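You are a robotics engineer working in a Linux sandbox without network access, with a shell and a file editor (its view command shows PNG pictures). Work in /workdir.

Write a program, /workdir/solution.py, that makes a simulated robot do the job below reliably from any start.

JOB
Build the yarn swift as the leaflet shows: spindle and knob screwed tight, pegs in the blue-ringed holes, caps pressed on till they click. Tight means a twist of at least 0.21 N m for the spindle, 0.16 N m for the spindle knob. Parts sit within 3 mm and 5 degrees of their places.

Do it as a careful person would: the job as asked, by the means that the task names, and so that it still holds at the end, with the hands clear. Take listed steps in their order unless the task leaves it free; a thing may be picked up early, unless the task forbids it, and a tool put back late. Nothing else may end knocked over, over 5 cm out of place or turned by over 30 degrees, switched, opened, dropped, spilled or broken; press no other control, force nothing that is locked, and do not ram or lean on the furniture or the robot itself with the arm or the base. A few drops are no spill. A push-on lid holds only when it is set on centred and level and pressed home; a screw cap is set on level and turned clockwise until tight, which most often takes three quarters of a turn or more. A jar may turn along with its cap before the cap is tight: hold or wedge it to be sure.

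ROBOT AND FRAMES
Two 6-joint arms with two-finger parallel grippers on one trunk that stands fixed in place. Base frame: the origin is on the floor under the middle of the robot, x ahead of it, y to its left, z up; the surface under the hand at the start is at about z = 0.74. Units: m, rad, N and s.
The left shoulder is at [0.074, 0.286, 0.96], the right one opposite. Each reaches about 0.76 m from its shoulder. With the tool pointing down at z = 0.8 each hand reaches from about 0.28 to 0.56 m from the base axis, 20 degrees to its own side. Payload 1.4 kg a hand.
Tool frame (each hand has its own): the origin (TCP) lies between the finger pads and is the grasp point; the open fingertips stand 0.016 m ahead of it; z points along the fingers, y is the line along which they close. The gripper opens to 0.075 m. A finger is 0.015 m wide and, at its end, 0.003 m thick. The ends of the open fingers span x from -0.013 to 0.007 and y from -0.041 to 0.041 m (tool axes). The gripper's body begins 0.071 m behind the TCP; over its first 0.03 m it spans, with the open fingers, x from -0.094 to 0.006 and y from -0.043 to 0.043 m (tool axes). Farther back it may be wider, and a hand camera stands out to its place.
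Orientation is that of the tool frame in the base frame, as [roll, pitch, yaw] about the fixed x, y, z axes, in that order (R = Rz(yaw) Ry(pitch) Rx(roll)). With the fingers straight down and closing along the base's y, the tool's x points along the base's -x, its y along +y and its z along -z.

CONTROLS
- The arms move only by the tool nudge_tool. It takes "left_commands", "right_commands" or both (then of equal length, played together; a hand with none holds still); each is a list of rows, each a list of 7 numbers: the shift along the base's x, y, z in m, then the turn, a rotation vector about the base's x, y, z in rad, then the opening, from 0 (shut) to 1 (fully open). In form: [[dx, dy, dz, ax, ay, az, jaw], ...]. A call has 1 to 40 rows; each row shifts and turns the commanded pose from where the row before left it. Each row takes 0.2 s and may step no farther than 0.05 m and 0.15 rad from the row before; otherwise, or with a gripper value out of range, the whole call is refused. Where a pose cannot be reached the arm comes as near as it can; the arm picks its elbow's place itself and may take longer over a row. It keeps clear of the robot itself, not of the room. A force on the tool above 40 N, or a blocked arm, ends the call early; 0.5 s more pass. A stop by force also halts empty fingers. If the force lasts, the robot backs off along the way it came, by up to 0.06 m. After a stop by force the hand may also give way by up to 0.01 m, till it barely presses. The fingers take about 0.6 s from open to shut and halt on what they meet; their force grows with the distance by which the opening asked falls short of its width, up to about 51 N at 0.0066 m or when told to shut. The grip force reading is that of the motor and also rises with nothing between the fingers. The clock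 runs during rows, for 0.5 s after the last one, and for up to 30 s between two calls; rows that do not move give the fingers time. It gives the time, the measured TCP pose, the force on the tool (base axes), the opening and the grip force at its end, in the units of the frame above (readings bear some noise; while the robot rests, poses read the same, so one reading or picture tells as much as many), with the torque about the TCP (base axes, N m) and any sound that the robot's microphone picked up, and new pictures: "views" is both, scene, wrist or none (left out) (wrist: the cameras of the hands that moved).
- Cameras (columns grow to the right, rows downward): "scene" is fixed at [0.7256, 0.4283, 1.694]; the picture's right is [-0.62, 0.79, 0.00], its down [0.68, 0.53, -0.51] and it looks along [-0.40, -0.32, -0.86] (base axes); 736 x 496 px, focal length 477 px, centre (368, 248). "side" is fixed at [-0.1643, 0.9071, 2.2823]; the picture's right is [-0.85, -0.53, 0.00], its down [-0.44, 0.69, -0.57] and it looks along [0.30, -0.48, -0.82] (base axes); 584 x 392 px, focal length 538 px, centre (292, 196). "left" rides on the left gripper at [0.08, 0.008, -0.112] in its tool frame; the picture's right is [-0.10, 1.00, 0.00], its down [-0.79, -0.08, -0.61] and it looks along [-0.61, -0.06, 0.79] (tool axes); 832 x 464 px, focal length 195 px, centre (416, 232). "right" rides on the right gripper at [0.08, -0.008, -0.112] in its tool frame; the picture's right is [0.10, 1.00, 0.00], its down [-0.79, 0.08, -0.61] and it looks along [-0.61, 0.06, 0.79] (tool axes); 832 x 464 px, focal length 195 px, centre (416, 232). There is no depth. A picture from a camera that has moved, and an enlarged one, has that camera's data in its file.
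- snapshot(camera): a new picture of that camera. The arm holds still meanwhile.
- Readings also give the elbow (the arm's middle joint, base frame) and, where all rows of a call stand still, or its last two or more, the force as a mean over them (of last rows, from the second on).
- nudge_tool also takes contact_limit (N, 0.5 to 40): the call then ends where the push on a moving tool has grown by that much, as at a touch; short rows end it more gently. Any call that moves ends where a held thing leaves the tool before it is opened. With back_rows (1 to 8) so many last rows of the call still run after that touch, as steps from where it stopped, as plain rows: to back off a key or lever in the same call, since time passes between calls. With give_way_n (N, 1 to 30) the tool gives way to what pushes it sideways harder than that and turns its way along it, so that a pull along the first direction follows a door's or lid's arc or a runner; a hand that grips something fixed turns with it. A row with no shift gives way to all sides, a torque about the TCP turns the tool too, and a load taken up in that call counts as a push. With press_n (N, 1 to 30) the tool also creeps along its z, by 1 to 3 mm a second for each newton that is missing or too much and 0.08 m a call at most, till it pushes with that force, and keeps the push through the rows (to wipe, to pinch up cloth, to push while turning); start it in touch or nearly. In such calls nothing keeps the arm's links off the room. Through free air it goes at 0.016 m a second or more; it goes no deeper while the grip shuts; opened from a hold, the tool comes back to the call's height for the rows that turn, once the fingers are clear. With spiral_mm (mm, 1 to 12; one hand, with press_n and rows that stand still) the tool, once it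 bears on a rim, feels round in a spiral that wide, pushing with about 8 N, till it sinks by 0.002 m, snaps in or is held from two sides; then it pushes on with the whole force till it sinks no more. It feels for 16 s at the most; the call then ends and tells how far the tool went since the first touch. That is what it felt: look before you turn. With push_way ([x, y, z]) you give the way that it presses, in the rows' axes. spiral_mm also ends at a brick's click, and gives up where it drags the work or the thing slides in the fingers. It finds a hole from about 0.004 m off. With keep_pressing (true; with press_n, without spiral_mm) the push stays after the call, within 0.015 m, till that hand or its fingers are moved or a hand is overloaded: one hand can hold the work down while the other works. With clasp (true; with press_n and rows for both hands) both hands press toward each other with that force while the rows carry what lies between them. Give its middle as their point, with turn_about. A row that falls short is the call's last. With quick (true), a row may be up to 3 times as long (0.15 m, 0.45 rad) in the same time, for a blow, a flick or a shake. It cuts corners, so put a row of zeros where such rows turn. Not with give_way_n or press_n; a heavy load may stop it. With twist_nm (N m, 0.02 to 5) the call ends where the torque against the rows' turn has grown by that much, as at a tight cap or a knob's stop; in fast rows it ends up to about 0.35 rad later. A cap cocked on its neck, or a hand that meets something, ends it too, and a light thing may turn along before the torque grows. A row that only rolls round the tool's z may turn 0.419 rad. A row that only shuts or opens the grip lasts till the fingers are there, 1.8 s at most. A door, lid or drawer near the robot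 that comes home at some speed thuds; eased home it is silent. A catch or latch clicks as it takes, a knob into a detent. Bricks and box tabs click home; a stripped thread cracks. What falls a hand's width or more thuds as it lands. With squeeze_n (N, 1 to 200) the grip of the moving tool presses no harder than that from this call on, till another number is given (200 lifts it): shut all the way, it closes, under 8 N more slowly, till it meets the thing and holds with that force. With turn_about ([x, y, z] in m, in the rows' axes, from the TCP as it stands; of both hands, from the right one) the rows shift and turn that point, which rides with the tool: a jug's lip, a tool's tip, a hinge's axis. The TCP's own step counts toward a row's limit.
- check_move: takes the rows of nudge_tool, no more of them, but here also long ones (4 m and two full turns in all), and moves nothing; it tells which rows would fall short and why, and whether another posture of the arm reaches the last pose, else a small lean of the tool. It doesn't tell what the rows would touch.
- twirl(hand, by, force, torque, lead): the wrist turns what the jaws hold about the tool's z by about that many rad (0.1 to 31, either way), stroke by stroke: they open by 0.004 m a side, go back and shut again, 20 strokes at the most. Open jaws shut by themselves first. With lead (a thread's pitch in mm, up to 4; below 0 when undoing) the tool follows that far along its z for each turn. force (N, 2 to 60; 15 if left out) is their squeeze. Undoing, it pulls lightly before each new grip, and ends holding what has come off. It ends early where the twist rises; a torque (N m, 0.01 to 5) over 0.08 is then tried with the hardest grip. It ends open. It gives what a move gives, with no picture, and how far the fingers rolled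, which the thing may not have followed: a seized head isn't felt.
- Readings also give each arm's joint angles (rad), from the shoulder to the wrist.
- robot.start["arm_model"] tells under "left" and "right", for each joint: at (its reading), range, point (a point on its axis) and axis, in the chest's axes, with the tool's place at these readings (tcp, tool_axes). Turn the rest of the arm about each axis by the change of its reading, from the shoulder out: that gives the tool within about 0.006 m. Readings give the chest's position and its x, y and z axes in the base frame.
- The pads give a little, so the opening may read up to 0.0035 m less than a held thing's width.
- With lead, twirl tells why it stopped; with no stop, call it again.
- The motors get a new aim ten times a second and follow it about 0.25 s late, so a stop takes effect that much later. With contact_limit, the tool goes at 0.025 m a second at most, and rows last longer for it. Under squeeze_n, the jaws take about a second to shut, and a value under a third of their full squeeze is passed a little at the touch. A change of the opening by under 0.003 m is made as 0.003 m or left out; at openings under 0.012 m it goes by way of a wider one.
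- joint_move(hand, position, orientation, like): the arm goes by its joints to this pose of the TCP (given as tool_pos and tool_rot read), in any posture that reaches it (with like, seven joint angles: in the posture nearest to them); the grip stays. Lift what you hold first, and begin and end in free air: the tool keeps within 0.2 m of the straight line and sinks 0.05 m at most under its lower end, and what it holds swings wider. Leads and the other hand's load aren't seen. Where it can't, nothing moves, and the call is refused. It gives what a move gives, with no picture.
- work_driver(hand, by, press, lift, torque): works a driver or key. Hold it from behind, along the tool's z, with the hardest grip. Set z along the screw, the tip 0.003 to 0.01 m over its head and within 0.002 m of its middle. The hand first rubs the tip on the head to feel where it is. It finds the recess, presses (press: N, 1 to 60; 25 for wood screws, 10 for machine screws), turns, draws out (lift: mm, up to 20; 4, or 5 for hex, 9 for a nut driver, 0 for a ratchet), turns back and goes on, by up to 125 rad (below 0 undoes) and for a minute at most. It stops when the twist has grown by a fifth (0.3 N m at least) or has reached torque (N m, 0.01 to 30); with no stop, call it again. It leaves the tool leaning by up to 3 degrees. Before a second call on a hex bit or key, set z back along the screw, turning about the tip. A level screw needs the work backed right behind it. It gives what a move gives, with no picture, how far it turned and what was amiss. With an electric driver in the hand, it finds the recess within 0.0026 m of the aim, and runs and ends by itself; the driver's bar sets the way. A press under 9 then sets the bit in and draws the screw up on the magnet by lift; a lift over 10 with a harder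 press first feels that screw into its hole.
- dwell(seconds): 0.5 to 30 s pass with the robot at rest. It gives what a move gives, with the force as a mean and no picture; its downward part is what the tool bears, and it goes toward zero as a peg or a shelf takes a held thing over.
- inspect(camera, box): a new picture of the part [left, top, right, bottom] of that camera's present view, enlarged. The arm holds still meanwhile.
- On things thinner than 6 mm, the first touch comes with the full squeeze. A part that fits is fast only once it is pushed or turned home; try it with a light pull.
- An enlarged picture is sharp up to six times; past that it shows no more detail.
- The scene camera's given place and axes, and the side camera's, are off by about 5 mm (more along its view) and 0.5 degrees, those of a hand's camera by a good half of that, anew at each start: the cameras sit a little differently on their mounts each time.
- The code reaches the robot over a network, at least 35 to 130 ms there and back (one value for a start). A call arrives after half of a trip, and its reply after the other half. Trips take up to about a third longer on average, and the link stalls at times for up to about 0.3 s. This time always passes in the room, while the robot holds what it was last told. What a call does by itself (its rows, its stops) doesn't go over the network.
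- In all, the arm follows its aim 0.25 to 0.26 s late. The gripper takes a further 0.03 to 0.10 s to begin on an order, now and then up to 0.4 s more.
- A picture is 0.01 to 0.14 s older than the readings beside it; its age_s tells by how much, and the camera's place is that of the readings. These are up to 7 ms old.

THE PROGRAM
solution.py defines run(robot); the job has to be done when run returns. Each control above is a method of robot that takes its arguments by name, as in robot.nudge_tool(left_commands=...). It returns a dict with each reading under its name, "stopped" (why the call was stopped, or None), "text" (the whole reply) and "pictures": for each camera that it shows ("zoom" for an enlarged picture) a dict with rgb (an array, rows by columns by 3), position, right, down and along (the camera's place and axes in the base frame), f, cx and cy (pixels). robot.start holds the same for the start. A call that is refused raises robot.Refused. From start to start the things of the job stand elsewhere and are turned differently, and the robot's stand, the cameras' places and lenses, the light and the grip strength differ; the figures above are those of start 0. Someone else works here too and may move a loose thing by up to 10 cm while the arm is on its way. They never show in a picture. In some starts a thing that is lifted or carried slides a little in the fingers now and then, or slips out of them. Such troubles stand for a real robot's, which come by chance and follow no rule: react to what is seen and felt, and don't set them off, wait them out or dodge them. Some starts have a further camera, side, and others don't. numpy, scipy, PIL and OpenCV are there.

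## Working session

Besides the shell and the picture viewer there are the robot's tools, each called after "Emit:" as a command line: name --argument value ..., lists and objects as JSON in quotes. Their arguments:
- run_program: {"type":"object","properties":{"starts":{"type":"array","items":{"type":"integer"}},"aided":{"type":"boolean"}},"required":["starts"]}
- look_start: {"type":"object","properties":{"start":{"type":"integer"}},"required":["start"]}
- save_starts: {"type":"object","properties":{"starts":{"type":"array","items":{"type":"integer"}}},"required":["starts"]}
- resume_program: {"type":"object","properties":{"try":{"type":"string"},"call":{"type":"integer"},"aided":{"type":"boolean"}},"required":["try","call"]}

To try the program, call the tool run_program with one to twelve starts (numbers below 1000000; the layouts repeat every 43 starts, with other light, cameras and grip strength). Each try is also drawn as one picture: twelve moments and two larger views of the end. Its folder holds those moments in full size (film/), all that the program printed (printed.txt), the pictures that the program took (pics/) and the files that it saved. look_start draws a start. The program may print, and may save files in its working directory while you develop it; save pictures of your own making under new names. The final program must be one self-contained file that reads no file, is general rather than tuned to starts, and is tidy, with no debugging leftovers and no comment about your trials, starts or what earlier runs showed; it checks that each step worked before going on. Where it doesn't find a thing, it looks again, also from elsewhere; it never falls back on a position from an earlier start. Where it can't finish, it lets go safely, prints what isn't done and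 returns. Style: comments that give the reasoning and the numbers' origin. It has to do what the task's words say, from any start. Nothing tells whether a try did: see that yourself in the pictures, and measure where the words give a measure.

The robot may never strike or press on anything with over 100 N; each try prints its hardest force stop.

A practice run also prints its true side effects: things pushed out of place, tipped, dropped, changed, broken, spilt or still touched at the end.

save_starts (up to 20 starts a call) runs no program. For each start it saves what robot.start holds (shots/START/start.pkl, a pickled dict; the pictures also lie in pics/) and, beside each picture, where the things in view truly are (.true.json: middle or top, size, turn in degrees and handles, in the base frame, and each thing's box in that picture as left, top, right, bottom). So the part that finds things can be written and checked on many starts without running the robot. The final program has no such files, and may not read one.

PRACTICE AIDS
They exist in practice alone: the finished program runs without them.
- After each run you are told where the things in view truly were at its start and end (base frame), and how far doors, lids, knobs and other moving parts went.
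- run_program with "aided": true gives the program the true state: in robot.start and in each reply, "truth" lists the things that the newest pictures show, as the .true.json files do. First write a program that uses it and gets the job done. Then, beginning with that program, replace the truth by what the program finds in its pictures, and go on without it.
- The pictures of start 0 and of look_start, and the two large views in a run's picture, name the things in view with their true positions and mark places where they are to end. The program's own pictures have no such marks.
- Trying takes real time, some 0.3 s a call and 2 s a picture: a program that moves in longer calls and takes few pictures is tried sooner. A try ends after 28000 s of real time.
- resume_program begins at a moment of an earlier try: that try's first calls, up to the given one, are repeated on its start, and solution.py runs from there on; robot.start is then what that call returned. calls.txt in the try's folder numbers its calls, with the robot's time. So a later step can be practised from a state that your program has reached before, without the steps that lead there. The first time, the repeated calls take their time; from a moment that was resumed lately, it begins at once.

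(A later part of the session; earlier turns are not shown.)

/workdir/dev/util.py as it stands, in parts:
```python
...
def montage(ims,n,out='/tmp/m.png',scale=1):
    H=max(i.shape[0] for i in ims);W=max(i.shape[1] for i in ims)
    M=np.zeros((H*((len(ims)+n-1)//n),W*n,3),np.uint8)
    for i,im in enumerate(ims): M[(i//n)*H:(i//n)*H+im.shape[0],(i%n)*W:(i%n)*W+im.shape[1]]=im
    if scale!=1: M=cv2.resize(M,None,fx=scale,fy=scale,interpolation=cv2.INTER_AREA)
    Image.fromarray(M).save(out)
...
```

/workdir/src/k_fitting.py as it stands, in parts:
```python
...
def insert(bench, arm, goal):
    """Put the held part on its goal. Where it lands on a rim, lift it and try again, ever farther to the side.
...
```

```bash
cd /workdir; sed -n 61,72p runs/025_start6/printed.txt | cut -c1-260; for s in 1 4 9; do echo; echo START $s; grep -E "LEFT|SEATED|LOST|TROUBLE|^== step|plan spindle|!" runs/025_start$s/printed.txt | sed -E 's/.*(LEFT [-0-9.]+).*/\1/; s/.*(SEATED.*)/\1/; s/.*(plan spindle.*)/\1/; s/np.int64//g' | cut -c1-160 | tr '\n' ';' ; done
```

```text
[36] spindle 0.83/227 in hand (0.6 0.0 0.1 | -1.2 0.0 -0.1) plan spindle 9.1 stops 20 [('r', 0, 46, 3.3), ('r', 18, 0, 1.7), ('r', 18, 0, 1.1)]
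[37] spindle 0.90/226 in hand (0.8 0.1 -0.7 | -1.8 -0.2 -0.1) set down (-0.5 1.2 4.3 | 0.2 0.1 0.3)
plan spindle 5.8 stops 20 [('r', 18, 0, 1.7), ('r', 18, 0, 1.1)]
examine spindle 0.88 (-1.8 -0.3 -0.5 | -0.1 -0.0 0.0) tilt 0
[38] examine spindle 0.84 (0.1 -0.2 0.1 | 0.1 0.0 0.0) tilt 0
[39] at grip (-0.7 0.7 -0.2 | 0.2 0.1 -0.0) width 31.0
[40] spindle 0.90/206 in hand (0.8 -0.9 1.4 | -0.8 0.2 0.1) plan spindle 1.1 stops 20 [('r', 0, 1, 1.1)]
== hover225 call 225 t 320 cpu 91
[41] spindle 0.93/197 in hand (0.8 -0.1 0.1 | 0.5 0.2 0.2) miss (-3.1 0.5 9.6 | -0.3 0.5 0.0)
[42] spindle 0.90/195 in hand (0.8 -0.2 -0.1 | 0.8 0.3 0.2) miss (0.1 -2.2 -0.7 | -1.0 -0.1 0.0)
[43] spindle 0.90/195 in hand (0.8 0.1 -0.4 | 0.2 0.2 0.2) miss (-1.4 -2.5 -3.4 | -0.9 0.2 0.0)
[44] spindle 0.93/196 in hand (0.7 0.1 0.2 | -0.5 0.1 0.1) miss (0.6 -0.2 -1.4 | 0.3 0.1 -0.0)

START 1
== step0 call 21 t 47 cpu 43;LEFT 1.2;SEATED? dark foot 0.96 (-0.6 0.2 -0.4 | 0.1 0.6 -0.3);== step2 call 75 t 132 cpu 52;plan spindle 21.2 stops 50 [('r', 8, 14, 0.8), ('r', (8), 15, 2.1), ('r', 24, 45, 2.6), ('r', (24), 45, 3.6), ('r', 18, 0, 1.9), ('r', 18, 0, 1.1)];plan spindle 17.5 stops 50 [('r', 0, 15, 2.3), ('r', 24, 45, 2.6), ('r', (24), 45, 3.6), ('r', 18, 0, 1.9), ('r', 18, 0, 1.1)];   ! nudge_tool 89 stopped in row 28 (right hand): the held thing left the tool; the commanded pose is now the measured one stopped in row 28 (right hand): the ;LOST spindle;plan spindle 15.0 stops 20 [('r', 24, 44, 2.4), ('r', (24), 45, 3.6), ('r', 18, 0, 2.0), ('r', 18, 0, 1.1)];plan spindle 16.0 stops 50 [('r', 0, 43, 1.0), ('r', 24, 45, 3.2), ('r', (24), 45, 3.0), ('r', 18, 0, 1.8), ('r', 18, 0, 1.1)];plan spindle 15.0 stops 50 [('r', 24, 46, 3.1), ('r', (24), 45, 3.0), ('r', 18, 0, 1.8), ('r', 18, 0, 1.1)];plan spindle 9.3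 stops 50 [('r', 0, 44, 3.4), ('r', 18, 0, 1.8), ('r', 18, 0, 1.1)];plan spindle 5.9 stops 50 [('r', 18, 0, 1.8), ('r', 18, 0, 1.1)];plan spindle 1.1 stops 50 [('r', 0, 1, 1.1)];LEFT -0.5;SEATED? spindle 0.72 (0.0 0.2 -1.3 | -0.4 -0.5 -0.0);== step3 call 327 t 564 cpu 92;LEFT 0.9;SEATED? bush 0.94 (-1.0 -0.4 1.1 | -0.2 0.5 -0.0);== step4 call 362 t 596 cpu 96;LEFT 0.6;SEATED? pale arm 0.89 (-0.3 1.0 0.6 | -0.7 0.3 -0.1);== step5 call 399 t 635 cpu 102;LEFT -0.2;SEATED? dark arm 0.84 (-0.2 0.5 -0.0 | 0.7 0.4 0.2);== step6 call 433 t 668 cpu 107;[79] TROUBLE the knob couldn't be brought to its place;[91] TROUBLE the knob couldn't be brought to its place;[103] TROUBLE the knob couldn't be brought to its place;[115] TROUBLE the knob couldn't be brought to its place;
START 4
== step0 call 21 t 47 cpu 41;LEFT -0.6;SEATED? dark foot 0.97 (-0.5 0.5 -0.5 | 0.1 0.2 -0.1);== step2 call 77 t 136 cpu 50;plan spindle 14.0 stops 20 [('r', 23, 44, 1.2), ('r', (23), 45, 3.9), ('r', 18, 0, 1.9), ('r', 18, 0, 1.1)];plan spindle 15.1 stops 20 [('r', 0, 45, 1.1), ('r', 23, 45, 1.2), ('r', (23), 45, 3.9), ('r', 18, 0, 1.9), ('r', 18, 0, 1.1)];plan spindle 14.1 stops 20 [('r', 23, 45, 1.3), ('r', (23), 45, 3.9), ('r', 18, 0, 1.9), ('r', 18, 0, 1.1)];plan spindle 15.1 stops 20 [('r', 0, 42, 1.1), ('r', 23, 45, 1.2), ('r', (23), 45, 3.9), ('r', 18, 0, 1.9), ('r', 18, 0, 1.1)];plan spindle 14.2 stops 20 [('r', 23, 45, 1.3), ('r', (23), 45, 3.9), ('r', 18, 0, 1.9), ('r', 18, 0, 1.1)];plan spindle 15.0 stops 20 [('r', 0, 42, 1.0), ('r', 23, 45, 1.2), ('r', (23), 45, 3.9), ('r', 18, 0, 1.9), ('r', 18, 0, 1.1)];plan spindle 14.2 stops 20 [('r', 23, 45, 1.4), ('r', (23), 45, 3.9), ('r', 18, 0, 1.9), ('r', 18, 0, 1.1)];plan spindle 9.1 stops 20 [('r', 0, 44, 3.1), ('r', 18, 0, 1.9), ('r', 18, 0, 1.1)];plan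 spindle 6.0 stops 20 [('r', 18, 0, 1.9), ('r', 18, 0, 1.1)];[31] LOST spindle;plan spindle 17.2 stops 20 [('r', 49, 29, 5.2), ('r', (49), 60, 3.0), ('r', 18, 0, 1.9), ('r', 18, 0, 1.1)];   ! nudge_tool 173 stopped in row 4 (right hand): the held thing left the tool; the commanded pose is now the measured one stopped in row 4 (right hand): the h;LOST spindle;   ! nudge_tool 176 None right hand out of reach, approached as far as the arm can: row 3 (row 3: joint 4 at its end (1 is at the shoulder); short by 0.014 m an;plan spindle 18.8 stops 50 [('r', 49, 33, 6.9), ('r', (49), 60, 3.0), ('r', 18, 0, 1.8), ('r', 18, 0, 1.1)];plan spindle 8.9 stops 50 [('r', 0, 60, 3.0), ('r', 18, 0, 1.8), ('r', 18, 0, 1.1)];plan spindle 5.9 stops 50 [('r', 18, 0, 1.8), ('r', 18, 0, 1.1)];plan spindle 1.1 stops 50 [('r', 0, 0, 1.1)];LEFT 6.4;LEFT -0.1;SEATED? spindle 0.81 (-0.0 -0.3 -0.0 | -0.0 0.2 0.0);== step3 call 395 t 616 cpu 100;LEFT 1.3;SEATED? bush 0.94 (-1.3 -0.9 1.9 | -0.8 0.4 -0.0);== step4 call 431 t 651 cpu 106;LEFT 1.0;SEATED? pale arm 0.91 (-0.6 1.4 0.8 | -1.3 -0.2 0.2);== step5 call 466 t 687 cpu 111;LEFT -0.3;SEATED? dark arm 0.96 (-0.5 0.6 -0.5 | 0.6 1.1 -0.1);== step6 call 501 t 719 cpu 117;LEFT -0.1;SEATED? knob 0.71 (-0.4 0.5 -1.1 | -5.3 -4.7 0.1);[112] knob 0.84/132 pale foot 0.04/73 pale arm 0.07/173 [113] knob 0.89/132 pale foot 0.02/55 pale arm 0.09/155 in hand (0.0 -0.1 -0.1 | 0.2 -0.0 -0.0) LOST pal;   ! nudge_tool 796 None right hand out of reach, approached as far as the arm can: row 29 (row 29: joint 4 at its end (1 is at the shoulder); short by 0.004 m ;
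START 9
== step0 call 21 t 46 cpu 42;LEFT 25.3;LEFT 0.2;SEATED? dark foot 0.95 (-0.4 0.5 0.5 | 0.1 0.2 -0.0);== step2 call 89 t 134 cpu 52;plan spindle 18.3 stops 50 [('r', 31, 5, 0.4), ('r', (31), 15, 0.7), ('r', 23, 45, 1.3), ('r', (23), 45, 4.1), ('r', 18, 0, 1.7), ('r', 18, 0, 1.1)];plan spindle 14.9 stops 50 [('r', 0, 16, 0.7), ('r', 23, 45, 1.3), ('r', (23), 45, 4.1), ('r', 18, 0, 1.7), ('r', 18, 0, 1.1)];plan spindle 14.6 stops 50 [('r', 23, 45, 1.7), ('r', (23), 45, 4.1), ('r', 18, 0, 1.7), ('r', 18, 0, 1.1)];plan spindle 15.0 stops 50 [('r', 0, 44, 1.0), ('r', 23, 45, 1.1), ('r', (23), 45, 4.1), ('r', 18, 0, 1.7), ('r', 18, 0, 1.1)];plan spindle 14.0 stops 50 [('r', 23, 43, 1.1), ('r', (23), 45, 4.1), ('r', 18, 0, 1.7), ('r', 18, 0, 1.1)];[24] LOST spindle;plan spindle 14.2 stops 20 [('r', 23, 48, 1.2), ('r', (23), 45, 4.1), ('r', 18, 0, 1.7), ('r', 18, 0, 1.1)];plan spindle 9.1 stops 20 [('r', 0, 45, 3.3), ('r', 18, 0, 1.7), ('r', 18, 0, 1.1)];plan spindle 5.8 stops 20 [('r', 18, 0, 1.7), ('r', 18, 0, 1.1)];plan spindle 1.1 stops 20 [('r', 0, 1, 1.1)];LEFT 4.9;LEFT -1.4;SEATED? spindle 0.76 (-0.0 0.2 0.5 | -0.1 -0.6 -0.0);== step3 call 349 t 544 cpu 106;LEFT 2.0;SEATED? bush 0.96 (-0.8 -0.5 2.6 | 0.1 0.5 0.0);== step4 call 383 t 574 cpu 112;[69] LOST pale arm;TROUBLE no grip brings the pale arm to its place;   ! nudge_tool 410 None left hand out of reach, approached as far as the arm can: row 3 (row 3: joint 4 at its end (1 is at the shoulder); short by 0.006 m and;   ! nudge_tool 411 None right hand out of reach, approached as far as the arm can: row 1 (row 1: joint 4 at its end (1 is at the shoulder); short by 0.007 m an;TROUBLE no grip brings the pale arm to its place;TROUBLE no grip brings the pale arm to its place;
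```

```bash
cd /workdir; sed -n '/== step2/,/== hover/p' runs/025_start4/printed.txt | sed 's/np.int64//g' | cut -c1-200 | sed -n '1,6p;22,52p'; echo; sed -n '/== step2/,/LOST/p' runs/025_start1/printed.txt | sed 's/np.int64//g'| cut -c1-200;  echo; sed -n '/== step2/,/== hover/p' runs/025_start9/printed.txt | sed 's/np.int64//g'| cut -c1-200 | sed -n '10,24p'
```

```text
== step2 call 77 t 136 cpu 50
plan spindle 14.0 stops 20 [('r', 23, 44, 1.2), ('r', (23), 45, 3.9), ('r', 18, 0, 1.9), ('r', 18, 0, 1.1)]
examine spindle 0.92 (1.1 -0.3 0.3 | -1.2 -0.6 0.8) tilt 106
[13] examine spindle 0.90 (0.2 -0.5 0.1 | 0.0 0.4 0.1) tilt 106
[14] at grip (1.7 -1.6 1.2 | -0.2 -0.3 0.0) width 30.9
[15] spindle 0.96/166 in hand (0.0 0.4 -0.0 | -0.4 0.0 -0.0) plan spindle 15.1 stops 20 [('r', 0, 45, 1.1), ('r', 23, 45, 1.2), ('r', (23), 45, 3.9), ('r', 18, 0, 1.9), ('r', 18, 0, 1.1)]
[25] examine spindle 0.90 (1.0 -0.4 -0.5 | 0.8 3.9 0.3) tilt 101
[26] at grip (0.4 0.0 -0.4 | -0.2 0.2 -0.2) width 30.2
[27] spindle 0.35/205 [28] spindle 0.34/204 in hand (-0.5 -1.2 0.7 | 1.3 0.1 0.1) plan spindle 9.1 stops 20 [('r', 0, 44, 3.1), ('r', 18, 0, 1.9), ('r', 18, 0, 1.1)]
[29] spindle 0.30/219 [30] spindle 0.28/220 in hand (0.5 0.0 -0.8 | 1.2 0.1 0.1) set down (2.0 -0.4 6.5 | 0.5 -0.6 -0.0)
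plan spindle 6.0 stops 20 [('r', 18, 0, 1.9), ('r', 18, 0, 1.1)]
examine spindle 0.12 (-7.6 2.2 19.5 | -23.9 101.7 -18.1) tilt 104
[31] LOST spindle
== lost157 call 157 t 222 cpu 63
seek spindle
spindle 0.84
plan spindle 17.2 stops 20 [('r', 49, 29, 5.2), ('r', (49), 60, 3.0), ('r', 18, 0, 1.9), ('r', 18, 0, 1.1)]
examine spindle 0.90 (-0.0 0.7 0.7 | -0.8 1.3 0.1) tilt 106
[32] examine spindle 0.89 (0.1 -0.1 0.1 | 0.1 -0.2 0.2) tilt 106
[33] at grip (0.4 -0.6 0.6 | -0.1 -0.2 -0.2) width 10.6
   ! nudge_tool 173 stopped in row 4 (right hand): the held thing left the tool; the commanded pose is now the measured one stopped in row 4 (right hand): the held thing left the tool; the commanded p
LOST spindle
== lost173 call 173 t 243 cpu 69
seek spindle
   ! nudge_tool 176 None right hand out of reach, approached as far as the arm can: row 3 (row 3: joint 4 at its end (1 is at the shoulder); short by 0.014 m and 0.0 rad)
spindle 0.92
plan spindle 18.8 stops 50 [('r', 49, 33, 6.9), ('r', (49), 60, 3.0), ('r', 18, 0, 1.8), ('r', 18, 0, 1.1)]
examine spindle 0.87 (0.2 -0.4 -0.0 | 0.1 0.8 0.8) tilt 106
[34] examine spindle 0.87 (-0.2 0.0 -0.2 | 0.3 -0.0 -0.1) tilt 105
[35] at grip (0.1 -0.6 -0.1 | -0.0 0.0 0.0) width 10.8
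[36] spindle 0.99/174 in hand (0.1 -1.1 1.9 | -0.4 -0.1 0.1) plan spindle 8.9 stops 50 [('r', 0, 60, 3.0), ('r', 18, 0, 1.8), ('r', 18, 0, 1.1)]
[37] spindle 0.92/106 in hand (-0.2 0.8 -0.9 | -3.1 -0.3 0.0) set down (0.5 -0.3 1.2 | -0.1 -0.0 -0.2)
plan spindle 5.9 stops 50 [('r', 18, 0, 1.8), ('r', 18, 0, 1.1)]
examine spindle 0.92 (-1.5 1.3 -0.6 | 0.0 -0.1 -0.1) tilt 0
[38] examine spindle 0.91 (0.3 0.1 -0.2 | -0.1 0.0 -0.1) tilt 0
[39] at grip (-0.5 1.1 -0.9 | 0.1 0.1 -0.3) width 30.2
[40] spindle 0.94/225 in hand (-0.1 -0.6 0.4 | -0.0 0.3 0.3) plan spindle 1.1 stops 50 [('r', 0, 0, 1.1)]

== step2 call 75 t 132 cpu 52
plan spindle 21.2 stops 50 [('r', 8, 14, 0.8), ('r', (8), 15, 2.1), ('r', 24, 45, 2.6), ('r', (24), 45, 3.6), ('r', 18, 0, 1.9), ('r', 18, 0, 1.1)]
examine spindle 0.91 (0.4 0.5 0.1 | -0.5 1.3 0.2) tilt 105
[13] examine spindle 0.96 (0.1 0.1 0.1 | 0.3 -0.1 0.1) tilt 105
[14] at grip (0.4 0.0 -1.8 | -0.0 -0.1 -0.0) width 30.8
[15] spindle 0.83/153 in hand (-0.4 0.2 0.7 | 0.1 -0.0 0.0) plan spindle 17.5 stops 50 [('r', 0, 15, 2.3), ('r', 24, 45, 2.6), ('r', (24), 45, 3.6), ('r', 18, 0, 1.9), ('r', 18, 0, 1.1)]
   ! nudge_tool 89 stopped in row 28 (right hand): the held thing left the tool; the commanded pose is now the measured one stopped in row 28 (right hand): the held thing left the tool; the commanded 
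LOST spindle

[20] examine spindle 0.84 (-0.2 0.7 -0.2 | -0.0 0.8 0.8) tilt 102
[21] at grip (-0.1 -1.3 0.7 | -0.1 0.0 -0.4) width 30.2
[22] spindle 0.83/196 in hand (0.0 0.2 1.3 | -1.2 -0.4 0.1) plan spindle 15.0 stops 50 [('r', 0, 44, 1.0), ('r', 23, 45, 1.1), ('r', (23), 45, 4.1), ('r', 18, 0, 1.7), ('r', 18, 0, 1.1)]
[23] spindle 0.82/189 in hand (0.3 -0.8 2.0 | 1.8 -0.2 0.2) set down (-0.8 0.6 -0.2 | 0.1 0.3 0.3)
plan spindle 14.0 stops 50 [('r', 23, 43, 1.1), ('r', (23), 45, 4.1), ('r', 18, 0, 1.7), ('r', 18, 0, 1.1)]
examine spindle 0.08 (-13.2 2.4 1.8 | 2.3 -2.6 88.5) tilt 106
[24] LOST spindle
== lost131 call 131 t 193 cpu 76
seek spindle
spindle 0.91
plan spindle 14.2 stops 20 [('r', 23, 48, 1.2), ('r', (23), 45, 4.1), ('r', 18, 0, 1.7), ('r', 18, 0, 1.1)]
examine spindle 0.89 (1.6 -1.5 -1.8 | 1.9 1.5 -0.6) tilt 106
[25] examine spindle 0.90 (0.9 -1.2 -1.1 | 3.0 2.8 0.3) tilt 102
[26] at grip (0.4 -0.0 1.0 | 0.2 -0.2 0.1) width 31.2
[27] spindle 0.82/160 in hand (0.3 -0.1 2.1 | 0.3 0.3 -0.1) plan spindle 9.1 stops 20 [('r', 0, 45, 3.3), ('r', 18, 0, 1.7), ('r', 18, 0, 1.1)]
```

```bash
cd /workdir; python - <<'E'
import sys; sys.path.insert(0,'/workdir/dev')
from util import *
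def L(d,n): return np.array(Image.open(glob.glob(f'/workdir/runs/{d}/s{n:03d}_*.jpg')[0]))[:,832:]
montage([L('025_start4',25),L('025_start4',26),L('025_start4',27),L('025_start4',29),L('025_start4',31),L('025_start1',15),L('025_start9',23),L('025_start9',24),L('025_start6',24)],3,scale=0.66)
E
sed -n 80,92p runs/025_start1/calls.txt | cut -c1-200; sed -n '/LOST/,+6p' runs/025_start1/printed.txt | head -8 | cut -c1-200
```

```text
80 149.2 s nudge_tool
81 149.4 s snapshot
82 149.8 s inspect
83 150.9 s nudge_tool
84 151.8 s nudge_tool
85 153.0 s nudge_tool
86 154.2 s nudge_tool
87 154.3 s snapshot
88 154.5 s inspect
89 161.3 s nudge_tool
90 162.5 s nudge_tool
91 164.0 s nudge_tool
92 165.7 s nudge_tool
LOST spindle
== lost89 call 89 t 161 cpu 60
seek spindle
spindle 0.87
plan spindle 15.0 stops 20 [('r', 24, 44, 2.4), ('r', np.int64(24), 45, 3.6), ('r', 18, 0, 2.0), ('r', 18, 0, 1.1)]
examine spindle 0.79 (1.8 0.7 -0.3 | 0.1 -1.0 -1.0) tilt 105
[16] examine spindle 0.78 (0.1 -0.2 -0.1 | 0.7 2.4 0.0) tilt 102
```

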